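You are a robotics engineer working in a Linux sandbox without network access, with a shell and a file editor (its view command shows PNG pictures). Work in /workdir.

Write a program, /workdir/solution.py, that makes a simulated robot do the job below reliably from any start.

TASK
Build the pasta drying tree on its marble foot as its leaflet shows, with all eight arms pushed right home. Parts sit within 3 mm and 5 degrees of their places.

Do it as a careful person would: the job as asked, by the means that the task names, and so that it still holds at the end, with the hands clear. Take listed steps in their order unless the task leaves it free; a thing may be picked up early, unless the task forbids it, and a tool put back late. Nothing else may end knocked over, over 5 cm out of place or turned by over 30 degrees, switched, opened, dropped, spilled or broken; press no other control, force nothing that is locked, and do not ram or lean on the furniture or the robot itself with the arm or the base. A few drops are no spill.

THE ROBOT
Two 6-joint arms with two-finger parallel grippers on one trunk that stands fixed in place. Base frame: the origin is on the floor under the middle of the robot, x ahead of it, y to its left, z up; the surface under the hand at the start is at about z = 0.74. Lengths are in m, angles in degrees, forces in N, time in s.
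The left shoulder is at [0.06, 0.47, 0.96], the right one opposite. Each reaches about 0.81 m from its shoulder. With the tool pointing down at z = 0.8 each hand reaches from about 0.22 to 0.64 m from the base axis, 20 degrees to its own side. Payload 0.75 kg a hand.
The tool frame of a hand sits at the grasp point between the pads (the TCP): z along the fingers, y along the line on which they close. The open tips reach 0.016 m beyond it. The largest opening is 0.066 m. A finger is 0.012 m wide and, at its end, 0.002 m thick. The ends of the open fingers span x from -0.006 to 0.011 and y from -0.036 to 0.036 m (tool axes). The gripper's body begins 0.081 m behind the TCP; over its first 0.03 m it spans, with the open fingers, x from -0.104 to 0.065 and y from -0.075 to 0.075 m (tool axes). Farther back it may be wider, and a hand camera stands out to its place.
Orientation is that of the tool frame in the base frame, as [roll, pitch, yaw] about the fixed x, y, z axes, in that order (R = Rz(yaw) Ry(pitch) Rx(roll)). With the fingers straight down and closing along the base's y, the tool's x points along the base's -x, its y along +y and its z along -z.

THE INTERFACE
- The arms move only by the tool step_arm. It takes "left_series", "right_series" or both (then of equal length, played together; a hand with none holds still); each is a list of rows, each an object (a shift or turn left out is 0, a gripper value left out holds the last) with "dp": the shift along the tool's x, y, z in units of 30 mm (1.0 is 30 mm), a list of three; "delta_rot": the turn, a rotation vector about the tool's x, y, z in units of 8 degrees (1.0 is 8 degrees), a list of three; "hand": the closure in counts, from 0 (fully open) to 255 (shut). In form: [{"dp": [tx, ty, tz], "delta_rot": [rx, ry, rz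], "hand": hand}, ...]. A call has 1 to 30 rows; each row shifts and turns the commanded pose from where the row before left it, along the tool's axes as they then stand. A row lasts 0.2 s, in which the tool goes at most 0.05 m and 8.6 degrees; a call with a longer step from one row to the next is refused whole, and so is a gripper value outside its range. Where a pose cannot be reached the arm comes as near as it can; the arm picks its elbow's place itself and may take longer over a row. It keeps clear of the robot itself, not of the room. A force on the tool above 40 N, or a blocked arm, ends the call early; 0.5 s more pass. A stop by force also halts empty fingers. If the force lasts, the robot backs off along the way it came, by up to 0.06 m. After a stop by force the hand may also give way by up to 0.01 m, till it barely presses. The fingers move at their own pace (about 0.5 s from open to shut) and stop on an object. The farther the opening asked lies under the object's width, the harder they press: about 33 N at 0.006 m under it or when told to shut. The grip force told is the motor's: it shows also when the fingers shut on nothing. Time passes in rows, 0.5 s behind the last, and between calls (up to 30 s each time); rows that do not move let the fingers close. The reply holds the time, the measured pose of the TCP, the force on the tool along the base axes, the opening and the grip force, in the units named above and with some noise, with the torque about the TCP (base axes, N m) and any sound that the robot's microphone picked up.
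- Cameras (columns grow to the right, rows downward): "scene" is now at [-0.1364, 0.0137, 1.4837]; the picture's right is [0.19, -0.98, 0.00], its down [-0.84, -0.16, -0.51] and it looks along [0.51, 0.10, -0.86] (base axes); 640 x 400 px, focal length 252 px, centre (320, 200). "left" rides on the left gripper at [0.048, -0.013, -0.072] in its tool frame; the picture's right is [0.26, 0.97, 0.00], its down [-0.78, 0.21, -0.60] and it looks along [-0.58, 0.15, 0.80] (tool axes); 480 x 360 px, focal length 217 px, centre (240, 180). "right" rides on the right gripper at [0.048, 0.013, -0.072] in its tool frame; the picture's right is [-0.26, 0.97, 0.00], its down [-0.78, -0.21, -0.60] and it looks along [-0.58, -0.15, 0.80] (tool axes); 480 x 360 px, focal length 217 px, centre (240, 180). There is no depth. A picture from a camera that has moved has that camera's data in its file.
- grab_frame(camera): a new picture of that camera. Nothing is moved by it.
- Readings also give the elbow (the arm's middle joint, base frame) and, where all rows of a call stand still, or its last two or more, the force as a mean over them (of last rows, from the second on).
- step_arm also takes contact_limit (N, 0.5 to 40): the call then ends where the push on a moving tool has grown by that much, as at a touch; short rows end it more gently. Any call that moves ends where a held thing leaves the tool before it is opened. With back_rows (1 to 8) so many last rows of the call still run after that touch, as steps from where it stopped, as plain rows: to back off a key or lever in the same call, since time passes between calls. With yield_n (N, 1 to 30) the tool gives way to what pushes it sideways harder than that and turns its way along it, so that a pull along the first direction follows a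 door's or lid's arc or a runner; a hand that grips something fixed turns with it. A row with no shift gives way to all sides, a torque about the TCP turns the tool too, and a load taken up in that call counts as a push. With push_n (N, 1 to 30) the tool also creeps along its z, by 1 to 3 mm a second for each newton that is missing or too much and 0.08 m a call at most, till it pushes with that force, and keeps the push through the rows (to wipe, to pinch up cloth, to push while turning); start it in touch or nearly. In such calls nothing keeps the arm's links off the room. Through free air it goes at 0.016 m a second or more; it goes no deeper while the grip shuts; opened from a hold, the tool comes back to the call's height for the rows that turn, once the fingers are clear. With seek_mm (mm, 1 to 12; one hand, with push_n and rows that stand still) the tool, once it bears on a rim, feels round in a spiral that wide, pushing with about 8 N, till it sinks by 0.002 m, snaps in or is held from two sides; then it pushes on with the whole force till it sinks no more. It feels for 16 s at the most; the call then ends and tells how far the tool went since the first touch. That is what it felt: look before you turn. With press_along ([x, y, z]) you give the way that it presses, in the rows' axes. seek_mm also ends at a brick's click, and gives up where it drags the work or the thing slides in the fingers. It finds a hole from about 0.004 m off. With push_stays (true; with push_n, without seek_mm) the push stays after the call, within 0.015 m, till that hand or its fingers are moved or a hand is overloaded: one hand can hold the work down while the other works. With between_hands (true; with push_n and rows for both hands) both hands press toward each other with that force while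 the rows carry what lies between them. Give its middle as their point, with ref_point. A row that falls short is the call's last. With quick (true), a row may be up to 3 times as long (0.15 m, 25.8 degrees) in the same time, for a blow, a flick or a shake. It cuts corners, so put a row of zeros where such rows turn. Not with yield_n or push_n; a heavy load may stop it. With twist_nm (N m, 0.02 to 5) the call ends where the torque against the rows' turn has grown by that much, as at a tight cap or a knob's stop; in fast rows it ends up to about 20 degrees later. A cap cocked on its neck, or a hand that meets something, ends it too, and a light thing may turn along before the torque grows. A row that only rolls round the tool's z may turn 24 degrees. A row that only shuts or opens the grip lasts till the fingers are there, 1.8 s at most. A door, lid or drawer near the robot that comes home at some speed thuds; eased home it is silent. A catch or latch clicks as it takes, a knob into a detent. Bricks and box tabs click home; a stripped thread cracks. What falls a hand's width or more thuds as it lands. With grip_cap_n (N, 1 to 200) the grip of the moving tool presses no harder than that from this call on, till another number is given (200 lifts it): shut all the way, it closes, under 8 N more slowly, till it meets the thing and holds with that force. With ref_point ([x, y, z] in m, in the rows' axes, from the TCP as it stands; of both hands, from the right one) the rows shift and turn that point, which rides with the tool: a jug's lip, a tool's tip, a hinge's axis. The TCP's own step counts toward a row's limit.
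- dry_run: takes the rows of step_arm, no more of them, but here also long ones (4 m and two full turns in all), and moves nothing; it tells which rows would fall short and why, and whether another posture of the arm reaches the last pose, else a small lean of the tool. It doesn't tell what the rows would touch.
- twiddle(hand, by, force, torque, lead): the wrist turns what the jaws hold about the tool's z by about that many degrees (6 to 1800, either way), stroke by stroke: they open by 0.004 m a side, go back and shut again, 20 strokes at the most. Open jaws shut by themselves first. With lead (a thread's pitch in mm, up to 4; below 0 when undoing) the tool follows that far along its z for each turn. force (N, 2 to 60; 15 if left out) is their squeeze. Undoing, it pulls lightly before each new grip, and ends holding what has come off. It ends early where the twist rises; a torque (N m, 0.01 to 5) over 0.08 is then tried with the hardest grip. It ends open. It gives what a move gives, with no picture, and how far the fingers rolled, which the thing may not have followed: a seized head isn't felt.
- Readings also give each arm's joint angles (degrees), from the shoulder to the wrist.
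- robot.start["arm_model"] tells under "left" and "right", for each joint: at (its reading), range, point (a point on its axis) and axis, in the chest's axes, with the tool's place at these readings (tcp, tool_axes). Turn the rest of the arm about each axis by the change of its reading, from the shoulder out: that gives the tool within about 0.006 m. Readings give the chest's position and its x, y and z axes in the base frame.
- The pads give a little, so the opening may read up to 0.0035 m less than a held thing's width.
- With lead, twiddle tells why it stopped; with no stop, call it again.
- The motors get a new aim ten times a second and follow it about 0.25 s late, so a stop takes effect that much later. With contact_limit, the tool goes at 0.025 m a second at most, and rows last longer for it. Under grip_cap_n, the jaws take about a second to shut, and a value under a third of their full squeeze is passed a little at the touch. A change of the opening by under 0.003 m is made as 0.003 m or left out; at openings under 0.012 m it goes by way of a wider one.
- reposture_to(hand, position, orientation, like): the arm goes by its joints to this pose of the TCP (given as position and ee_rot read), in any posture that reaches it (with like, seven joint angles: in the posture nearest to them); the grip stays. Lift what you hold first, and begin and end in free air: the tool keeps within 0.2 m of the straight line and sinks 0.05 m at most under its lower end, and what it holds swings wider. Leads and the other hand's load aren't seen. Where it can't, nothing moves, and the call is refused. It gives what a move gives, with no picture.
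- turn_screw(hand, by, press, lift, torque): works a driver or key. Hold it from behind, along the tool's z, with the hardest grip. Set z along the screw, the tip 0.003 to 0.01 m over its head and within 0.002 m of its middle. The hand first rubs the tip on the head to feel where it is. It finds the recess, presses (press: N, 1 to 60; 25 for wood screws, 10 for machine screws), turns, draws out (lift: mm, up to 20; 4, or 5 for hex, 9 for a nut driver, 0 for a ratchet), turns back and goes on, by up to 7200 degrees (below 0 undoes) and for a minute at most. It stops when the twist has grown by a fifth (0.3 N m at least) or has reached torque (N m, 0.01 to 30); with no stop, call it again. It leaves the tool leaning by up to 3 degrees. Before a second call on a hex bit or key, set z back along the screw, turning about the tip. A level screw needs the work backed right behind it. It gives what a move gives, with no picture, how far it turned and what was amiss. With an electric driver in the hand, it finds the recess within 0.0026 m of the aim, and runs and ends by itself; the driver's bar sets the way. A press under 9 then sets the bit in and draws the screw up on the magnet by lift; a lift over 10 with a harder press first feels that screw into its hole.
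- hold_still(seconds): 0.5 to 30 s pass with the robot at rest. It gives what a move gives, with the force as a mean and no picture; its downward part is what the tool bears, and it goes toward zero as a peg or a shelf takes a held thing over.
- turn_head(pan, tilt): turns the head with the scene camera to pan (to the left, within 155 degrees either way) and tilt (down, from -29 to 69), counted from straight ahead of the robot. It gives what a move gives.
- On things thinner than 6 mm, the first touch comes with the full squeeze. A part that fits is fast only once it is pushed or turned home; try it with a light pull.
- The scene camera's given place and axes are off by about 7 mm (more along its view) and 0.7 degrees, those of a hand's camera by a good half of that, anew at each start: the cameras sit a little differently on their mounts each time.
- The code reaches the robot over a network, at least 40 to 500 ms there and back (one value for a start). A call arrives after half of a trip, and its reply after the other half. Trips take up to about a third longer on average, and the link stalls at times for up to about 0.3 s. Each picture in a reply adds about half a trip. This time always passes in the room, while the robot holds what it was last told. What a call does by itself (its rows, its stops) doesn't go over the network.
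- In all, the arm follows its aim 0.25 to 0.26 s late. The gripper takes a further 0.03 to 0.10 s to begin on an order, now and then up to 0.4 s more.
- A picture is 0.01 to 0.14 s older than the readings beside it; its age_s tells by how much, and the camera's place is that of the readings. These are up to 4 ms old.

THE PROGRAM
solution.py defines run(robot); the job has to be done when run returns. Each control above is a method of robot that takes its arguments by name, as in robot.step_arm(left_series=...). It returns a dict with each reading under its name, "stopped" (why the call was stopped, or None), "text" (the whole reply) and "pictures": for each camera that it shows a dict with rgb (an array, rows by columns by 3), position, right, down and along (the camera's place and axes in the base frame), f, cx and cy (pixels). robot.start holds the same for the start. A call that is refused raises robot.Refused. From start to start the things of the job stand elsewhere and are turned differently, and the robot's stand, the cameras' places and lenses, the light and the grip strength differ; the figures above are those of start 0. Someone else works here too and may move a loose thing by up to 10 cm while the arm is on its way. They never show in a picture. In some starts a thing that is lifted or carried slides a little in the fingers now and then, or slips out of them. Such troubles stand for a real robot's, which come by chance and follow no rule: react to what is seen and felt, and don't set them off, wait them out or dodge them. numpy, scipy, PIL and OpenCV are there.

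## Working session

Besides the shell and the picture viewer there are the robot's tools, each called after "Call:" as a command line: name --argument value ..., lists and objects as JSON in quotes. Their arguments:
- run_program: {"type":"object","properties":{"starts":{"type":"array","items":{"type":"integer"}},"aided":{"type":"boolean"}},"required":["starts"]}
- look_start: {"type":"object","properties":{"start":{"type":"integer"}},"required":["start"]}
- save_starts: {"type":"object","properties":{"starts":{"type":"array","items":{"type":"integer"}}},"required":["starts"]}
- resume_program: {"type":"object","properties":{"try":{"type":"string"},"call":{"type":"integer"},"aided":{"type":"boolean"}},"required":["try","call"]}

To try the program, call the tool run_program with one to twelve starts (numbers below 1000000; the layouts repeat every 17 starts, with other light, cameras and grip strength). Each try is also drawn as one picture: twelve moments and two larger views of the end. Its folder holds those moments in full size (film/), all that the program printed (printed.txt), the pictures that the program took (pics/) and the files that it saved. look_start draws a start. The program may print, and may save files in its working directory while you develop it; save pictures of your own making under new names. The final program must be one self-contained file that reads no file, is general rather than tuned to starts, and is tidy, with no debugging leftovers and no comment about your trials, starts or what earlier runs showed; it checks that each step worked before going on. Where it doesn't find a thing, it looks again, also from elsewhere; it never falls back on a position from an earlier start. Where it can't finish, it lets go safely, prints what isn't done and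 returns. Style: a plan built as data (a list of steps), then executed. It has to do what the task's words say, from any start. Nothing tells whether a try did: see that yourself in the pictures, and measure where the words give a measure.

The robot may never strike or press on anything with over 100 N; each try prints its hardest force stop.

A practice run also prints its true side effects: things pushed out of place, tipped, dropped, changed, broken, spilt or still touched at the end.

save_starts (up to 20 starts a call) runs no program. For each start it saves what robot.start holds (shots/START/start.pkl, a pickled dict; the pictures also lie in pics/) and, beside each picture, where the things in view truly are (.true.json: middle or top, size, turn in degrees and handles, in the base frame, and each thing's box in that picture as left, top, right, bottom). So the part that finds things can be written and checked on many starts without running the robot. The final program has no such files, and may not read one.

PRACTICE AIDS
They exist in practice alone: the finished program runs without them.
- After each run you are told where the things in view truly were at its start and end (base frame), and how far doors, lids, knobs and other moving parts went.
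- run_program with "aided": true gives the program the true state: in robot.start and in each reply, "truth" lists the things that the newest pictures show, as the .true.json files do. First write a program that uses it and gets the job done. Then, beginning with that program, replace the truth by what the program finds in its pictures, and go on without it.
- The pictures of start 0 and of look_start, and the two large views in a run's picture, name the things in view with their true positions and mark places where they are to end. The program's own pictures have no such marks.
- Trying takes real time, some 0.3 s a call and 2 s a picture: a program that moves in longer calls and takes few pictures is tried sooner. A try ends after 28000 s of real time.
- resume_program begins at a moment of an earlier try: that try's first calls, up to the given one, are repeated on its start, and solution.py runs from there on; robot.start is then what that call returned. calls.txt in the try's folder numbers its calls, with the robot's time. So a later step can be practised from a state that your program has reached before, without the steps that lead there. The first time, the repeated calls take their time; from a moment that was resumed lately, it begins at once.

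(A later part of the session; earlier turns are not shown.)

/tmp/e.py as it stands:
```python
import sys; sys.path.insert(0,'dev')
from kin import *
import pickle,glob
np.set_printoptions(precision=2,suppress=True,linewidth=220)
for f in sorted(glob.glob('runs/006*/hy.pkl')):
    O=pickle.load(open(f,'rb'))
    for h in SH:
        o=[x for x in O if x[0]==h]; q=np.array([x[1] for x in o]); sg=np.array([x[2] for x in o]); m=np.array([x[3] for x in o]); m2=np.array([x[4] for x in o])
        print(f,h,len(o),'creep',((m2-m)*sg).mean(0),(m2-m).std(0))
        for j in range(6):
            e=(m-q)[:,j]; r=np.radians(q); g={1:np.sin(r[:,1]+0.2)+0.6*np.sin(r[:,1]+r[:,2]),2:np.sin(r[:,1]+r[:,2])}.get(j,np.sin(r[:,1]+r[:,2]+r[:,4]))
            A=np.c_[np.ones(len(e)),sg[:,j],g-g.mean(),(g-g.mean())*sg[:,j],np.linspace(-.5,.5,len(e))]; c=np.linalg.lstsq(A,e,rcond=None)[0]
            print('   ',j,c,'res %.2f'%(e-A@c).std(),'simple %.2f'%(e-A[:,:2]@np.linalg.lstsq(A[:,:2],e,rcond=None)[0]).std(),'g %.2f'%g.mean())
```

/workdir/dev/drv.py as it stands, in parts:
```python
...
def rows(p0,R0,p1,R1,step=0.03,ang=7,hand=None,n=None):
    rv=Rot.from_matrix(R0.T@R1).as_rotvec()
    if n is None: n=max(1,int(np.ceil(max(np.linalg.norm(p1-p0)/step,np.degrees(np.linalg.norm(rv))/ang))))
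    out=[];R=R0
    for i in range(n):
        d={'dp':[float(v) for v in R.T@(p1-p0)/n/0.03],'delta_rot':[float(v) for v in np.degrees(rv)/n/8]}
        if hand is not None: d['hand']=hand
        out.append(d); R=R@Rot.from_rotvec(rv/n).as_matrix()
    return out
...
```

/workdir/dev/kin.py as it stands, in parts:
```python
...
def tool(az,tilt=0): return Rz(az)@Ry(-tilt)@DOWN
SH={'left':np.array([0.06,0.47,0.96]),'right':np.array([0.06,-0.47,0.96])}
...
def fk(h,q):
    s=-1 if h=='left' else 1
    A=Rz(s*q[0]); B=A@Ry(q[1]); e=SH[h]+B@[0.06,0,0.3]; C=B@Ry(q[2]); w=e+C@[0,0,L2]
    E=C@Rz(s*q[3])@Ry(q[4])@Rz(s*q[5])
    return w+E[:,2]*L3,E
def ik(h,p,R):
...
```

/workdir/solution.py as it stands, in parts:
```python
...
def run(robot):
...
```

```bash
cd /workdir; python3 /tmp/e.py
```

```text
runs/006_start0/hy.pkl left 40 creep [0.06 0.08 0.1  0.06 0.06 0.03] [0.08 0.1  0.13 0.11 0.11 0.09]
    0 [ 0.07 -0.18 -0.03  0.04  0.19] res 0.09 simple 0.11 g 0.29
    1 [ 0.87 -1.03  1.07 -0.5  -0.07] res 0.11 simple 0.37 g 0.82
    2 [ 0.58 -0.38  0.33 -0.23 -0.1 ] res 0.17 simple 0.18 g 0.98
    3 [-0.04 -0.2  -0.07  0.04 -0.21] res 0.21 simple 0.22 g 0.29
    4 [ 0.04 -0.21  0.2  -0.16  0.15] res 0.19 simple 0.20 g 0.29
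    5 [ 0.07 -0.23  0.02 -0.22  0.37] res 0.16 simple 0.19 g 0.29
runs/006_start0/hy.pkl right 40 creep [0.05 0.08 0.09 0.06 0.07 0.03] [0.07 0.1  0.13 0.1  0.12 0.11]
    0 [ 0.02 -0.17  0.09 -0.15  0.07] res 0.10 simple 0.11 g 0.32
    1 [ 1.14 -0.96  1.21 -0.5   0.19] res 0.10 simple 0.40 g 0.79
    2 [ 0.3  -0.42 -0.63  0.28 -0.15] res 0.14 simple 0.15 g 0.98
    3 [-0.09 -0.21 -0.56  0.18 -0.01] res 0.24 simple 0.26 g 0.32
    4 [ 0.09 -0.31  0.12 -0.01  0.1 ] res 0.13 simple 0.14 g 0.32
    5 [ 0.17 -0.19  0.41 -0.12 -0.03] res 0.24 simple 0.26 g 0.32
runs/006_start7/hy.pkl left 40 creep [0.05 0.08 0.14 0.04 0.07 0.02] [0.07 0.1  0.17 0.1  0.11 0.12]
    0 [ 0.08 -0.15 -0.1  -0.04  0.16] res 0.10 simple 0.11 g 0.29
    1 [ 0.87 -0.92  1.07 -0.7  -0.18] res 0.14 simple 0.41 g 0.82
    2 [ 0.52 -0.45 -1.36 -1.14  0.09] res 0.22 simple 0.22 g 0.98
    3 [-0.1  -0.23 -0.07 -0.57 -0.17] res 0.18 simple 0.21 g 0.29
    4 [ 0.04 -0.25  0.28 -0.17  0.14] res 0.22 simple 0.23 g 0.29
    5 [ 0.14 -0.19 -0.15 -0.35  0.2 ] res 0.18 simple 0.20 g 0.29
runs/006_start7/hy.pkl right 40 creep [0.03 0.07 0.13 0.04 0.09 0.05] [0.05 0.09 0.17 0.12 0.16 0.14]
    0 [ 0.02 -0.14  0.19 -0.12  0.07] res 0.12 simple 0.13 g 0.32
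    1 [ 1.16 -0.95  1.18 -0.53  0.25] res 0.14 simple 0.41 g 0.79
    2 [ 0.24 -0.51  0.24 -0.95 -0.06] res 0.18 simple 0.19 g 0.98
    3 [-0.09 -0.17 -0.21 -0.08 -0.07] res 0.28 simple 0.28 g 0.32
    4 [ 0.14 -0.32  0.35  0.09 -0.1 ] res 0.19 simple 0.20 g 0.32
    5 [ 0.1  -0.22  0.42  0.07 -0.15] res 0.24 simple 0.25 g 0.32
```

```bash
cd /workdir; cat > /tmp/f.py <<'E'
import sys; sys.path.insert(0,'dev'); sys.path.insert(0,'.')
from drv import *
import pickle,os,solution
np.set_printoptions(precision=2,suppress=True,linewidth=220)
S=pickle.load(open('shots/0/start.pkl','rb')); calls=[]
class Fake:
    start=S
    def reposture_to(s,**k): return S
    def step_arm(s,**k): calls.append(k); return S
    def hold_still(s,**k): calls.append(None); return S
os.chdir('/tmp'); solution.run(Fake()); os.chdir('/workdir')
O=pickle.load(open('runs/006_start0/hy.pkl','rb'))
for mode in (0,0.5,1):
    cmd={h:(np.array([0.28,0.4*(1 if h=='left' else -1),1.08]),tool(0)) for h in SH}; C=[]
    for c in calls:
        if c is None: C.append(ik(h,*cmd[h])); continue
        for k,rs in c.items():
            h=k.split('_')[0]; p,R=cmd[h]
            for r in rs:
                rv=np.array(r['delta_rot'])*8; p=p+R@Rot.from_rotvec(rv*mode,degrees=True).as_matrix()@np.array(r['dp'])*0.03; R=R@Rot.from_rotvec(rv,degrees=True).as_matrix()
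            cmd[h]=(p,R)
    if any(c is None for c in C): print(mode,'none'); continue
    e=np.array([o[4] for o in O])-np.array(C); sg=np.array([o[2] for o in O])
    print(mode,e.std(0))
    if mode==0:
        for i in range(0,80,2): print(O[i][0][0],O[i][1],sg[i],e[i])
E
python3 /tmp/f.py
```

```text
t: 0.0
left_position: [0.2736, 0.0964, 1.0609]
left_ee_rot: [179.4, -0.3, 180.0]
left_ft_force: [-0.7, 0.0, 0.0]
left_torque: [-0.01, -0.02, 0.05]
left_grip_width: 0.0659
left_grip_force: 0.0
left_joint angles: [60.2, 14.7, 0.0, 70.4, 0.0, 95.6, 60.2]
left_elbow: [0.1259, 0.3542, 1.235]
right_positi
0 [0.16 1.02 0.37 0.3  0.26 0.29]
l [ 23.78 -10.66 122.22 -13.43  58.47  53.51] [ 1 -1 -1  1 -1 -1] [-0.19  1.51  0.84 -0.1   0.11  0.13]
l [ 64.21  -8.28  99.67 -31.52  69.46  62.15] [-1  1  1 -1  1 -1] [ 0.1  -0.14  0.29  0.37 -0.32  0.02]
l [51.16 14.45 71.87 -0.48 68.15  1.1 ] [ 1  1 -1 -1  1  1] [-0.13  0.13  0.8   0.28  0.11 -0.18]
l [ 28.11  15.7   89.69  30.67  58.39 -67.01] [-1  1 -1  1  1 -1] [ 0.2  -0.13  1.23 -0.25 -0.66  0.18]
l [ 66.58  31.13  56.56 -32.12  65.13  53.53] [-1  1 -1  1 -1 -1] [0.22 0.23 0.73 0.05 0.42 0.13]
l [ 48.11  38.14  44.34   9.71  88.66 -47.39] [ 1 -1  1 -1 -1  1] [-0.08  2.78  0.12 -0.02  0.24 -0.29]
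l [63.8  14.6  70.5  -2.06 88.81 18.65] [-1 -1 -1 -1 -1  1] [ 0.13  1.98  0.95  0.13 -0.09 -0.21]
l [ 54.52   3.97 103.42  13.95  46.3  -28.5 ] [-1  1  1  1 -1  1] [ 0.31  0.11  0.13 -0.5   0.15  0.06]
l [ 43.96 -19.96 117.66  22.2   49.34 -37.04] [ 1  1  1 -1 -1  1] [-0.14 -0.34  0.37  0.16  0.11 -0.21]
l [45.09  8.72 78.81 -9.52 59.   16.88] [ 1  1  1 -1 -1 -1] [-0.16  0.09  0.3   0.34  0.23  0.13]
l [41.74 25.44 70.62 -0.51 83.26 36.71] [ 1 -1 -1  1 -1 -1] [-0.04  2.45  0.85 -0.17  0.14  0.35]
l [ 40.98  -0.93 115.36  21.34  43.21 -44.7 ] [-1 -1  1  1  1  1] [ 0.17  1.7   0.23 -0.26  0.06 -0.11]
l [28.83 -1.05 98.03 -0.3  81.35 10.25] [ 1 -1 -1  1 -1  1] [-0.05  1.54  0.97 -0.25  0.06  0.11]
l [66.18 11.93 94.67 -1.95 50.91  4.88] [ 1  1 -1  1 -1  1] [-0.    0.12  0.76 -0.31  0.39 -0.22]
l [ 47.34   7.83 102.3   35.92  48.63 -66.09] [ 1  1 -1  1 -1 -1] [ 0.08  0.09  0.65 -0.62  0.27  0.79]
l [  0.45 -17.28 131.56  46.39  55.7  -88.75] [ 1 -1 -1 -1  1  1] [-0.09  1.16  0.73 -0.35  0.14  0.11]
l [ 24.39  12.42  96.59  18.66  54.51 -49.88] [ 1 -1  1  1  1  1] [-0.02  2.    0.32 -0.35 -0.25  0.04]
l [ 35.14 -34.23 125.7  -14.11  78.07  54.27] [ 1  1 -1 -1  1 -1] [ 0.12 -0.36  0.72  0.39  0.07  0.33]
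l [53.36 35.5  53.8  -3.88 59.91  7.54] [-1 -1  1 -1  1  1] [ 0.06  2.62  0.39  0.38 -0.12 -0.28]
l [65.34  9.59 84.04 -6.97 74.91 31.62] [-1 -1 -1  1 -1  1] [ 0.25  2.18  0.68 -0.12  0.31  0.24]
r [ 54.13  -4.3  110.06 -30.89  45.27  51.83] [ 1 -1  1  1 -1  1] [-0.08  1.79  0.    0.07  0.37  0.18]
r [ 13.73 -34.94 125.5   29.79  73.91 -65.05] [-1 -1 -1 -1 -1 -1] [0.09 0.9  0.84 0.03 0.19 0.03]
r [ 32.72  -6.48 107.2  -23.61  35.93  32.41] [ 1  1 -1  1 -1 -1] [-0.14  0.08  0.82 -0.22  0.32  0.47]
r [ 34.37  22.7   75.35  13.99  62.74 -37.17] [-1 -1  1 -1 -1  1] [ 0.15  2.49  0.2  -0.11  0.27 -0.06]
r [ 16.53 -12.64 121.86   0.38  68.89 -10.62] [ 1 -1  1 -1  1  1] [-0.05  1.46  0.15  0.08 -0.35  0.04]
r [52.41 24.65 66.66  0.44 80.8  -3.21] [-1 -1  1 -1 -1 -1] [ 0.09  2.68 -0.21  0.22  0.44  0.22]
r [ 34.    -1.54 115.86  17.3   41.41 -35.5 ] [ 1 -1  1  1  1  1] [-0.19  1.97 -0.03 -0.15 -0.11 -0.23]
r [ -2.09 -37.93 151.09  51.02  38.11 -73.46] [-1  1  1  1  1  1] [ 0.41 -0.33 -0.08 -1.07 -0.36  0.96]
r [49.57  2.73 83.35 -1.89 80.81  8.24] [-1 -1  1 -1  1  1] [ 0.03  2.26 -0.04  0.42 -0.21 -0.15]
r [ 29.48 -13.98 110.06 -32.85  59.02  57.83] [ 1  1  1 -1  1 -1] [-0.16 -0.04  0.22  0.14 -0.27  0.51]
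r [ 58.69  -0.3   98.18 -15.57  50.37  27.86] [-1  1  1  1  1  1] [ 0.01  0.27  0.17 -0.03 -0.36 -0.06]
r [ 39.63   6.21  94.11   5.95  64.21 -21.1 ] [ 1  1 -1  1 -1 -1] [-0.18  0.34  0.64 -0.18  0.09  0.37]
r [ 28.4  -12.31 113.12   9.46  40.56 -14.73] [-1  1  1 -1  1 -1] [ 0.45  0.29  0.15 -0.67 -0.23  0.73]
r [65.8  36.83 55.63 -2.89 84.1  40.06] [-1  1  1  1 -1 -1] [0.05 0.67 0.06 0.13 0.2  0.02]
r [46.2  18.66 74.07 -1.59 47.92  2.51] [-1 -1  1  1  1 -1] [ 0.12  2.77 -0.23 -0.16  0.14  0.28]
r [ 48.    15.28  86.89 -32.39  47.91  52.84] [ 1 -1 -1  1  1 -1] [-0.13  2.52  0.59  0.07 -0.09  0.34]
r [63.19 20.49 69.44 -7.48 62.88 16.04] [ 1  1  1  1 -1  1] [-0.21  0.46 -0.1  -0.11  0.42 -0.13]
r [68.12 15.3  69.92 -5.44 86.41 33.01] [ 1 -1 -1  1  1  1] [-0.11  2.45  0.35 -0.02  0.05 -0.12]
r [ 42.99  -9.93 103.04  20.25  73.89 -58.99] [ 1 -1 -1  1  1 -1] [ 0.06  1.68  0.51 -0.51 -0.    0.65]
r [ 13.63 -17.82 132.19  36.17  45.38 -67.49] [ 1 -1  1  1  1  1] [ 0.08  1.35  0.11 -0.45 -0.33  0.39]
0.5 [5.63 6.4  5.83 1.96 5.58 4.84]
1 [26.14 11.75  9.96  8.01 15.8  22.9 ]
```

```bash
cd /workdir; cat > /tmp/g.py <<'E'
import sys; sys.path.insert(0,'dev')
from kin import *; from vis import *
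import pickle
from scipy.optimize import least_squares
np.set_printoptions(precision=2,suppress=True,linewidth=220)
for st in (0,7):
  O=pickle.load(open(f'runs/006_start{st}/hy.pkl','rb'))
  for h in SH:
    o=[x for x in O if x[0]==h]; q=np.array([x[1] for x in o]); sg=np.array([x[2] for x in o]); m=np.array([x[4] for x in o])
    T0=T_(tool(0),[0.28,0.4*(1 if h=='left' else -1),1.08]); r=np.radians(q)
    g2=np.sin(r[:,1]+0.2)+0.6*np.sin(r[:,1]+r[:,2]); z=np.array([fk(h,a)[1][:,2] for a in q]); rad=np.c_[np.cos(r[:,0]),np.sin(r[:,0])*(-1 if h=='left' else 1)]; tr=(z[:,:2]*rad).sum(1)
    def f(x,show=False):
        A=T_(Rot.from_rotvec(x[3:],degrees=True).as_matrix()@T0[:3,:3],T0[:3,3]+x[:3]/1000)@inv(T0); C=[]
        for a in q:
            p,R=fk(h,a); T=A@T_(R,p); C.append(ik(h,T[:3,3],T[:3,:3]))
        e=m-np.array(C); out=[]
        for j in range(6):
            B={0:[sg[:,0]],1:[1+0*g2,sg[:,1],g2,g2*sg[:,1],tr],2:[1+0*g2,sg[:,2],tr],3:[sg[:,3],np.sin(r[:,3])],4:[sg[:,4],tr],5:[sg[:,5]]}[j]; B=np.array(B).T
            c=np.linalg.lstsq(B,e[:,j],rcond=None)[0]; out.append(e[:,j]-B@c)
            if show: print('    ',j,c,out[-1].std().round(2))
        return np.r_[np.ravel(out),x*0.02]
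    s=least_squares(f,np.zeros(6)); print(st,h,s.x); f(s.x,True)
E
python3 /tmp/g.py
```

```text
0 left [-0.4  -0.09  0.41 -0.03 -0.01 -0.02]
     0 [-0.11] 0.09
     1 [-0.   -0.54  1.1  -0.51  0.21] 0.1
     2 [ 0.55 -0.29  0.  ] 0.14
     3 [-0.15 -0.52] 0.17
     4 [-0.15  0.09] 0.18
     5 [-0.21] 0.2
0 right [-0.14  0.3  -0.28 -0.13  0.14 -0.12]
     0 [-0.11] 0.09
     1 [ 0.15 -0.49  1.   -0.49  0.11] 0.12
     2 [ 0.34 -0.31  0.05] 0.16
     3 [-0.12 -0.35] 0.17
     4 [-0.24  0.02] 0.15
     5 [-0.16] 0.2
7 left [-0.88 -0.09 -0.31  0.05  0.05  0.05]
     0 [-0.09] 0.11
     1 [-0.03 -0.35  1.03 -0.64  0.35] 0.13
     2 [ 0.3  -0.32  0.1 ] 0.21
     3 [-0.18 -0.36] 0.18
     4 [-0.18  0.28] 0.22
     5 [-0.15] 0.22
7 right [ 0.49  0.53  0.45 -0.06 -0.02 -0.05]
     0 [-0.1] 0.1
     1 [ 0.08 -0.52  1.06 -0.44  0.28] 0.12
     2 [ 0.53 -0.38 -0.15] 0.15
     3 [-0.1  -0.44] 0.16
     4 [-0.22  0.16] 0.15
     5 [-0.16] 0.21
```

```bash
cd /workdir; ls; ls dev tools runs; cat dev/kin.py; cat dev/drv.py
```

```text
dev
pics
runs
shots
solution.py
start0
tools
dev:
__pycache__
dims.py
drv.py
kin.py
models.py
vis.py

runs:
002_start7
003_start0
004_start0
005_start1
005_start2
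005_start3
005_start6
006_start0
006_start7

tools:
mont.py
import numpy as np
from scipy.spatial.transform import Rotation as Rot
def Rx(a): return Rot.from_euler('x',a,degrees=True).as_matrix()
def Ry(a): return Rot.from_euler('y',a,degrees=True).as_matrix()
def Rz(a): return Rot.from_euler('z',a,degrees=True).as_matrix()
DOWN=np.diag([-1.,1,-1])
def tool(az,tilt=0): return Rz(az)@Ry(-tilt)@DOWN
SH={'left':np.array([0.06,0.47,0.96]),'right':np.array([0.06,-0.47,0.96])}
L1=np.hypot(0.3,0.06); OFF=np.degrees(np.arctan2(0.06,0.3)); L2=0.3; L3=0.2
def fk(h,q):
    s=-1 if h=='left' else 1
    A=Rz(s*q[0]); B=A@Ry(q[1]); e=SH[h]+B@[0.06,0,0.3]; C=B@Ry(q[2]); w=e+C@[0,0,L2]
    E=C@Rz(s*q[3])@Ry(q[4])@Rz(s*q[5])
    return w+E[:,2]*L3,E
def ik(h,p,R):
    s=-1 if h=='left' else 1
    w=p-L3*R[:,2]-SH[h]; az=np.degrees(np.arctan2(w[1],w[0])); r=np.hypot(w[0],w[1]); d=np.hypot(r,w[2])
    c=(d*d-L1*L1-L2*L2)/(2*L1*L2)
    if abs(c)>1: return None
    b=np.arccos(c); a=np.arctan2(r,w[2])-np.arctan2(L2*np.sin(b),L1+L2*np.cos(b))
    q2=np.degrees(a)-OFF; q3=np.degrees(b)+OFF
    M=(Rz(az)@Ry(q2+q3)).T@R
    e=Rot.from_matrix(M).as_euler('ZYZ',degrees=True)
    return np.array([s*az,q2,q3,s*e[0],e[1],s*e[2]])
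def pose(r,h):
    return np.array(r[h+'_position']), Rot.from_euler('xyz', r[h+'_ee_rot'], degrees=True).as_matrix()
def joints(r,h):
    j=r[h+'_joint angles']; return np.array(j[:2]+j[3:])
def jacobian(h,q):
    p,R=fk(h,q); J=np.zeros((6,6))
    for j in range(6):
        d=np.zeros(6);d[j]=1e-3; p2,R2=fk(h,q+d); J[:,j]=np.r_[p2-p,Rot.from_matrix(R2@R.T).as_rotvec()]/np.radians(1e-3)
    return J
import numpy as np, pickle, atexit
from kin import *
def rows(p0,R0,p1,R1,step=0.03,ang=7,hand=None,n=None):
    rv=Rot.from_matrix(R0.T@R1).as_rotvec()
    if n is None: n=max(1,int(np.ceil(max(np.linalg.norm(p1-p0)/step,np.degrees(np.linalg.norm(rv))/ang))))
    out=[];R=R0
    for i in range(n):
        d={'dp':[float(v) for v in R.T@(p1-p0)/n/0.03],'delta_rot':[float(v) for v in np.degrees(rv)/n/8]}
        if hand is not None: d['hand']=hand
        out.append(d); R=R@Rot.from_rotvec(rv/n).as_matrix()
    return out
class Drv:
    def __init__(s,robot):
        s.robot=robot; s.r=robot.start; s.log=[]
        s.cmd={h:pose(s.r,h) for h in SH}
    def note(s,tag,r):
        s.log.append(dict(tag=tag,cmd=dict(s.cmd),r=r))
    def save(s): pickle.dump(s.log,open('log.pkl','wb'))
    def go(s,h,p,R,hand=None,step=0.03,n=None,say=True,tag='go',**kw):
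        p=np.array(p,float); rs=rows(*s.cmd[h],p,R,hand=hand,step=step,n=n)
        for i in range(0,len(rs),30):
            s.r=s.robot.step_arm(**{h+'_series':rs[i:i+30]},**kw)
            if s.r['stopped']: break
        s.cmd[h]=(p,R); s.note(tag+' '+h,s.r)
        if say: s.say(h)
        return s.r
    def say(s,h):
        q,Q=pose(s.r,h);p,R=s.cmd[h]
        print(h,'t',s.r['t'],q,'err',np.round((q-p)*1000,1),np.round(Rot.from_matrix(Q@R.T).as_rotvec(degrees=True),1),'F',s.r[h+'_ft_force'],'w',s.r[h+'_grip_width'],s.r[h+'_grip_force'],s.r['stopped'] or '',[l for l in s.r['text'].split('\n') if 'sound' in l or 'heard' in l] or '')
    def grip(s,h,v,**kw):
        s.r=s.robot.step_arm(**{h+'_series':[{'hand':v},{},{}]},**kw); s.note('grip '+h,s.r); s.say(h)
    def pic(s,cam,tag=''):
        r=s.robot.grab_frame(camera=cam); s.log.append(dict(tag='pic '+tag,cam=cam,cmd=dict(s.cmd),r=s.r,pic=r['pictures'][cam],truth=r.get('truth'))); return r['pictures'][cam]
```

```bash
cd /workdir; cat dev/vis.py; cat dev/models.py; cat tools/mont.py; cat /tmp/a.py | head -80
```

```text
import numpy as np, cv2
from scipy.spatial.transform import Rotation as Rot
def T_(R=np.eye(3),p=(0,0,0)):
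    T=np.eye(4);T[:3,:3]=R;T[:3,3]=p;return T
def inv(T): return T_(T[:3,:3].T,-T[:3,:3].T@T[:3,3])
def app(T,P): return np.asarray(P)@T[:3,:3].T+T[:3,3]
def unit(v): return v/np.linalg.norm(v,axis=-1,keepdims=True)
class Shape:
    def __init__(s): s.P=[];s.D=[];s.A=[];s.B=[];s.smooth=[];s.solids=[];s.ball=None;s.verts=[]
    def edge(s,a,b,n1,n2,smooth=False,gap=0.002,end=0.001):
        L=np.linalg.norm(b-a); n=max(1,int(round((L-2*end)/gap)))
        for k in range(n):
            t=0.5 if n==1 else (end+(L-2*end)*(k+0.5)/n)/L
            s.P.append(a+(b-a)*t);s.D.append((b-a)/L);s.A.append(n1);s.B.append(n2);s.smooth.append(smooth)
    def prism(s,n,levels,turn=0,gap=0.002,soft=()):
        ang=np.radians(turn)+2*np.pi*np.arange(n)/n; k=1/np.cos(np.pi/n) if n<=8 else 1
        rings=[np.c_[r*k*np.cos(ang+np.pi/n),r*k*np.sin(ang+np.pi/n),np.full(n,z)] for r,z in levels]
        N=[unit(np.c_[(z1-z0)*np.cos(ang),(z1-z0)*np.sin(ang),np.full(n,r0-r1)]) for (r0,z0),(r1,z1) in zip(levels,levels[1:])]
        allN=[np.tile([0,0,-1.],(n,1))]+N+[np.tile([0,0,1.],(n,1))]
        for j,ring in enumerate(rings):
            for i in range(n):
                s.edge(ring[i-1],ring[i],allN[j][i],allN[j+1][i],j in soft,gap,0.001 if n<=8 else 0)
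                if j+1<len(rings) and levels[j+1][1]-levels[j][1]>0.003: s.edge(ring[i],rings[j+1][i],N[j][i],N[j][(i+1)%n],n>8,gap)
        nn=np.vstack(N+[[0,0,-1],[0,0,1]]); V=np.vstack(rings)
        s.solids.append((nn,(V@nn.T).max(0))); s.verts.append(V); return s
    def ring(s,c,n,r,m=16):
        n=np.array(n,float);u=np.cross(n,[0,0,1.]);v=np.array([0,0,1.])
        for a in 2*np.pi*np.arange(m)/m:
            s.P.append(c+r*(np.cos(a)*u+np.sin(a)*v));s.D.append(-np.sin(a)*u+np.cos(a)*v);s.A.append(n);s.B.append(n);s.smooth.append(False)
    def sphere(s,z,r):
        s.ball=(z,r); i=np.arange(60)+0.5; ph=np.arccos(1-2*i/60); th=np.pi*(1+5**.5)*i
        nn=np.c_[np.sin(ph)*np.cos(th),np.sin(ph)*np.sin(th),np.cos(ph)]
        s.solids.append((nn,nn[:,2]*z+r*0.97)); s.verts.append(nn*r+[0,0,z]); return s
    def done(s):
        for k in 'P D A B smooth'.split(): setattr(s,k,np.array(getattr(s,k)))
        return s
    def hides(s,eye,P,grow=0.0):
        hid=np.zeros(len(P),bool); d=P-eye; L=np.linalg.norm(d,axis=1)
        for nn,off in s.solids:
            den=d@nn.T; t=(off+grow-nn@eye)/np.where(abs(den)<1e-12,1e-12,den)
            t0=np.where(den<0,t,-np.inf).max(1); t1=np.where(den>=0,t,np.inf).min(1)
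            hid|=(np.minimum(t1,1)-np.maximum(t0,0))*L>0.0012
        return hid
    def outline(s,eye):
        v=unit(eye-s.P); a=(v*s.A).sum(1); b=(v*s.B).sum(1)
        sil=a*b<0; ok=np.where(s.smooth,sil,np.maximum(a,b)>0.04)
        idx=np.flatnonzero(ok);P,D,sil=s.P[ok],s.D[ok],sil[ok]
        if s.ball:
            z,r=s.ball;c=np.array([0,0,z]);w=eye-c;d=np.linalg.norm(w);w/=d;u=unit(np.cross(w,[0.01,0,1.]));v=np.cross(w,u)
            an=np.linspace(0,2*np.pi,48,endpoint=False)[:,None]
            P=np.vstack([P,c+w*r*r/d+r*np.sqrt(1-(r/d)**2)*(np.cos(an)*u+np.sin(an)*v)]);D=np.vstack([D,-np.sin(an)*u+np.cos(an)*v]);sil=np.r_[sil,np.ones(48,bool)];idx=np.r_[idx,-np.ones(48,int)]
        vis=~s.hides(eye,P,-0.0001)
        return P[vis],D[vis],sil[vis],idx[vis]
class View:
    def __init__(s,pic,mask=None):
        s.rgb=pic['rgb'];s.f=pic['f'];s.c=np.array([pic['cx'],pic['cy']])-0.5
        R=np.array([pic['right'],pic['down'],pic['along']]).T; s.T=T_(Rot.from_matrix(R).as_matrix(),pic['position'])
        s.img=cv2.GaussianBlur(np.log(s.rgb.astype(np.float32)+40)*100,(0,0),0.7)
        s.free=np.ones(s.rgb.shape[:2],bool) if mask is None else ~mask
    def px(s,Q): return Q[...,:2]/Q[...,2:]*s.f+s.c
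    def points(s,shape,T,others=()):
        P,D,sil,idx=shape.outline(inv(T)[:3,3]); Q=app(T,P); ok=Q[:,2]>0.02
        for sh,To in others: ok&=~sh.hides(inv(To)[:3,3],app(inv(To),Q),0.0008)
        P,D,Q,sil,idx=P[ok],D[ok],Q[ok],sil[ok],idx[ok]
        u=s.px(Q); t=unit(s.px(Q+1e-4*D@T[:3,:3].T)-u+1e-12); H,W=s.free.shape
        ok=(u[:,0]>3)&(u[:,0]<W-4)&(u[:,1]>3)&(u[:,1]<H-4)
        ui=np.round(u[ok]).astype(int); ok[ok]=s.free[ui[:,1],ui[:,0]]
        return P[ok],u[ok],np.c_[-t[ok,1],t[ok,0]],sil[ok],idx[ok]
    def peaks(s,u,n,reach):
        k=np.arange(-reach-1.5,reach+1.51,0.5); t=np.c_[n[:,1],-n[:,0]]; prof=0
        for a in (-1,0,1):
            m=(u[:,None]+k[None,:,None]*n[:,None]+a*t[:,None]).astype(np.float32)
            prof=prof+cv2.remap(s.img,m[...,0],m[...,1],cv2.INTER_CUBIC,borderMode=cv2.BORDER_REPLICATE)/3
        g=np.linalg.norm(prof[:,2:]-prof[:,:-2],axis=2); k=k[1:-1]
        l,c,r=g[:,:-2],g[:,1:-1],g[:,2:]; pk=(c>=l)&(c>r)
        off=k[1:-1]+0.25*np.clip((l-r)/np.minimum(l-2*c+r,-1e-6),-1,1)
        return off,np.where(pk,c,0)
    def match(s,u,n,reach):
        off,g=s.peaks(u,n,reach)
        sc=np.sqrt(g)*np.exp(-0.5*(off/(0.8*reach))**2); j=sc.argmax(1); i=np.arange(len(u))
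        return off[i,j],g[i,j]
def twist(T,x,c):
    R=Rot.from_rotvec(x[3:]).as_matrix(); return T_(R,c-R@c+x[:3])@T
def jac(view,Q,n,c):
    z=Q[:,2:]; g=view.f*np.c_[n/z,-(n*Q[:,:2]).sum(1,keepdims=True)/z**2]
    return np.c_[g,np.cross(Q-c,g)]
def fit(view,shape,T,sig=(0.02,6),others=(),reaches=(6,5,4,3,2.5,2,2,2)):
    T0=T.copy(); mid=shape.P.mean(0); W0=np.diag(np.r_[[1/sig[0]**2]*3,[1/np.radians(sig[1])**2]*3])
    for reach in reaches:
        P,u,n,sil,idx=view.points(shape,T,others)
        if len(P)<10: return T,0,None
        d,g=view.match(u,n,reach); w0=np.clip(g/12,0,1)*(g>2); c=app(T,mid)
        J=jac(view,app(T,P),n,c); e0=np.r_[app(T0,mid)-c,Rot.from_matrix(T0[:3,:3]@T[:3,:3].T).as_rotvec()]; x=np.zeros(6)
        for it in range(6):
            r=d-J@x; w=w0/(1+(r/(0.25*reach*(2 if it<2 else 1)))**2)**2/(0.5*reach)**2
            H=J.T@(J*w[:,None])+W0; x=np.linalg.solve(H,J.T@(w*d)+W0@e0)
        T=twist(T,x,c)
    r=d-J@x
    return T,float(np.mean((abs(r)<0.8)&(g>3))),dict(P=P,u=u,n=n,d=d,g=g,r=r,w=w,H=H,idx=idx,sil=sil)
def search(view,shape,Ts,span=30,others=(),keep=3):
    im=cv2.GaussianBlur(view.img,(0,0),0.8); gx=cv2.Sobel(im,-1,1,0)/8; gy=cv2.Sobel(im,-1,0,1)/8
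    if not hasattr(view,'ori'):
        maps=[]
        for a in np.arange(8)*np.pi/8:
            al=np.linalg.norm(gx*np.cos(a)+gy*np.sin(a),axis=2); ac=np.linalg.norm(-gx*np.sin(a)+gy*np.cos(a),axis=2)
            m=np.clip(al-1.0*ac,0,None); m=m/(m+5); m[~view.free]=0.15
            maps.append(cv2.GaussianBlur(cv2.dilate(m.astype(np.float32),np.ones((3,3))),(0,0),1.0))
        view.ori=np.pad(np.array(maps),((0,0),(100,100),(100,100)))
    out=[]
    for T in Ts:
        P,u,n,sil,idx=view.points(shape,T,others)
        if len(P)<10: continue
        b=np.round(np.arctan2(n[:,1],n[:,0])/np.pi*8).astype(int)%8; ui=np.round(u).astype(int)+100
        acc=np.zeros((2*span+1,2*span+1),np.float32)
        for k,(x,y) in zip(b,ui): acc+=view.ori[k,y-span:y+span+1,x-span:x+span+1]
        dy,dx=np.unravel_index(acc.argmax(),acc.shape); c=app(T,shape.P.mean(0))
        a=unit(c); b=unit(a/a[2]+np.array([dx-span,dy-span,0])/view.f)
        out.append((acc.max()/len(P),T_(Rot.from_rotvec(np.cross(a,b)).as_matrix())@T))
    out.sort(key=lambda o:-o[0]); return out[:keep]
def draw(view,items,box=None,sc=5):
    im=cv2.resize(view.rgb[:,:,::-1],None,fx=sc,fy=sc,interpolation=cv2.INTER_CUBIC); U=[]
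    for shape,T,others in items:
        P,u,n,sil,idx=view.points(shape,T,others); U.append(u)
        for p in u: cv2.circle(im,tuple(int(v) for v in np.round((p+0.5)*sc-0.5)),1,(0,0,255) if sc>1 else (255,0,255),-1)
    if box:
        c=np.vstack(U); c=(c.min(0)+c.max(0))/2; im=cv2.getRectSubPix(im,(box*sc,box*sc),tuple(float(v) for v in c*sc))
    return im[::-1,::-1].copy()
from vis import *
def tenon(s,z,w,h,ch,turn=0): return s.prism(4,[(w/2,z),(w/2,z+h-ch),(w/2-ch,z+h)],turn,soft=(2,))
def hub(turn=0,H=0.036,w=0.016,h=0.015,ch=0.0015,hz=0.025,hr=0.0054,R=0.028,hd=0.001):
    s=Shape().prism(8,[(R,0),(R,H)]); tenon(s,H,w,h,ch)
    for a in np.arange(4)*np.pi/2+np.radians(turn):
        n=np.array([np.cos(a),np.sin(a),0]); s.ring(n*(R-hd)+[0,0,hz],n,hr)
    return s.done()
def post(H=0.04,w=0.016,h=0.015,ch=0.0015,R=0.017):
    s=Shape().prism(4,[(R,0),(R,H)]); return tenon(s,H,w,h,ch).done()
def foot(H=0.026,w=0.016,h=0.015,ch=0.0015,R=0.075,rc=0.002):
    s=Shape().prism(96,[(R,0),(R,H-rc),(R-rc,H)],gap=0.005,soft=(1,2)); return tenon(s,H,w,h,ch).done()
def finial(H=0.018,R=0.017,z=0.035,r=0.018):
    return Shape().prism(4,[(R,0),(R,H)]).sphere(z,r).done()
def mount(h):
    s=1 if h=='left' else -1
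    R=np.array([[0.256*s,0.9667,0],[-0.7756,0.2055*s,-0.5968],[-0.577,0.1526*s,0.8023]]).T
    return T_(Rot.from_matrix(R).as_matrix(),[0.048,-0.013*s,-0.0725])
def mcam(h,m): return T_(np.eye(3),m[:3]/1000)@mount(h)@T_(Rot.from_rotvec(m[3:],degrees=True).as_matrix())
FING=[np.array([[-3.3,0,17],[5,0,17],[6,2.3,17],[-3.3,2.3,17],[-26.5,6.5,-49],[-26,28,-49],[17.5,5.6,-39.5],[17,24.7,-34.7]])/1000,
      np.array([[x,y,z] for x,z in ((-27,-49),(-27,-70),(18,-39),(24,-43),(27.5,-49),(27,-56),(27,-70)) for y in (6,31)])/1000]
def fmask(v,X,w,grow=3):
    m=np.zeros(v.rgb.shape[:2],np.uint8); C=inv(X)
    for sg in (1,-1):
        for V in FING:
            u=v.px(app(C,np.c_[V[:,0],sg*(V[:,1]+w/2),V[:,2]])); cv2.fillConvexPoly(m,cv2.convexHull(np.round(u).astype(np.int32)),1)
    return cv2.dilate(m,cv2.getStructuringElement(cv2.MORPH_ELLIPSE,(2*grow+1,)*2))>0
import sys, cv2, numpy as np, os
# usage: mont.py out cols scale [rot] files...
out=sys.argv[1]; cols=int(sys.argv[2]); sc=float(sys.argv[3]); fs=sys.argv[4:]
rot=False
if fs[0]=='rot': rot=True; fs=fs[1:]
ims=[]
for f in fs:
    im=cv2.imread(f)
    if rot and 'scene' not in f: im=im[::-1,::-1].copy()
    im=cv2.resize(im,None,fx=sc,fy=sc,interpolation=cv2.INTER_CUBIC if sc>1 else cv2.INTER_AREA)
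    cv2.putText(im,os.path.basename(f)[:-4],(4,14),0,0.5,(0,0,255),1)
    ims.append(im)
H=max(i.shape[0] for i in ims);W=max(i.shape[1] for i in ims)
ims=[cv2.copyMakeBorder(i,0,H-i.shape[0],0,W-i.shape[1],0) for i in ims]
while len(ims)%cols: ims.append(np.zeros_like(ims[0]))
cv2.imwrite(out,np.vstack([np.hstack(ims[i:i+cols]) for i in range(0,len(ims),cols)]))
import sys; sys.path.insert(0,'dev')
from kin import *; from models import *
import pickle
np.set_printoptions(precision=2,suppress=True,linewidth=200)
# tipfar, faredge, tipnear, tipouter, junction, apex, fartop, holekink
G0=np.array([[-9.2,0,19.4],[-31,6.5,-45],[-1.1,0,20.9],[-1.1,1.5,20.9],[9.9,23.7,-30.9],[-8.1,2.8,2.9],[-25.5,7.2,-50.8],[1.7,5.8,-38.8]])+[5.5,0,-4.5]
def model(G,w,h):
    P=[];D=[]
    for sg in (1,-1):
        V=np.c_[G[:,0],sg*(G[:,1]+w*500),G[:,2]]/1000
        E=[(3,4,24,0.9)]
        if w>0.045 or (sg==1)==(h=='left'): E+=[(0,1,24,0.9),(0,2,5,0.8),(5,6,16,0.9),(5,7,12,0.9)]
        for a,b,n,e in E:
            P.append(V[a]+(V[b]-V[a])*np.linspace(0.2 if n==5 else 0.04,e,n)[:,None]); D.append(np.tile(V[b]-V[a],(n,1)))
    return np.vstack(P),unit(np.vstack(D))
def cam(h,m): return T_(np.eye(3),m[:3]/1000)@mount(h)@T_(Rot.from_rotvec(m[3:],degrees=True).as_matrix())
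obs=[];k=0
for s in range(17):
    d=pickle.load(open(f'shots/{s}/start.pkl','rb'))
    for h in SH: obs.append((k,h,0.066,View(d['pictures'][h])));k+=1
for s in (1,2,3,6):
    L=pickle.load(open(f'runs/005_start{s}/log.pkl','rb'))
    for e in L:
        if e['tag']=='pic finger' and e['r'][e['cam']+'_grip_width']>0.005 or e['tag']=='pic cal' and np.random.rand()<0.15:
            h=e['cam']; obs.append((2*s+(h=='right'),h,e['r'][h+'_grip_width'],View(e['pic'])))
def proj(G,m,o):
    k,h,w,v=o; P,D=model(G,w,h); C=inv(cam(h,m)); u=v.px(app(C,P)); t=unit(v.px(app(C,P+1e-4*D))-u); return u,np.c_[-t[:,1],t[:,0]]
M=np.zeros((34,6))
for o in obs[:34]:
    k,h,w,v=o; P,D=model(G0,w,h); u,n=proj(G0,np.zeros(6),o)
    sel=np.r_[0:53,81:134]; dark=cv2.GaussianBlur((v.rgb.max(2)<90).astype(np.float32),(0,0),1.5)
    g=np.stack(np.meshgrid(*[np.arange(-12,12.1,1)]*3),-1).reshape(-1,3)/1000
    U=v.px((P[sel][None]-g[:,None]-mount(h)[:3,3])@mount(h)[:3,:3]); sc=0
    def at(U): return dark[np.clip(U[...,1],0,359).round().astype(int),np.clip(U[...,0],0,479).round().astype(int)]
    sc=abs(at(U+2.5*n[sel])-at(U-2.5*n[sel])).mean(1); M[k,:3]=g[sc.argmax()]*1000
G=G0.copy()
for reach in (6,5,4,4,3,3,2,2,2,2):
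    N=24+34*6; H=np.zeros((N,N)); b=np.zeros(N); R=[]
    for o in obs:
        k,h,w,v=o; u,n=proj(G,M[k],o); ok=(u[:,0]>4)&(u[:,0]<475)&(u[:,1]<355); d,g=v.match(u,n,reach)
        J=[]
        for i in range(24): G2=G.copy().ravel(); G2[i]+=1e-3; J.append(((proj(G2.reshape(8,3),M[k],o)[0]-u)*n).sum(1)/1e-3)
        for i in range(6): m=M[k].copy(); m[i]+=1e-3; J.append(((proj(G,m,o)[0]-u)*n).sum(1)/1e-3)
        J=np.array(J).T; w_=ok*np.clip(g/15,0,1)/(1+(d/(0.4*reach))**2)**2; ix=np.r_[0:24,24+6*k:30+6*k]
        H[np.ix_(ix,ix)]+=J.T@(J*w_[:,None]); b[ix]+=J.T@(w_*d); R.append(np.median(abs(d[ok&(g>15)])))
    pw=np.r_[np.ones(24)/3**2,np.tile(1/np.array([3,3,3,.3,.3,.3])**2,34)]*0.3; x=np.linalg.solve(H+np.diag(pw),b-pw*np.r_[(G-G0).ravel(),M.ravel()])
    G+=x[:24].reshape(8,3); M+=x[24:].reshape(-1,6)
print(G,np.array(R)); print(M[0::2].mean(0),M[0::2].std(0),M[1::2].mean(0),M[1::2].std(0)); print(M[:14])
pickle.dump((G,M),open('/tmp/fing.pkl','wb'))
```

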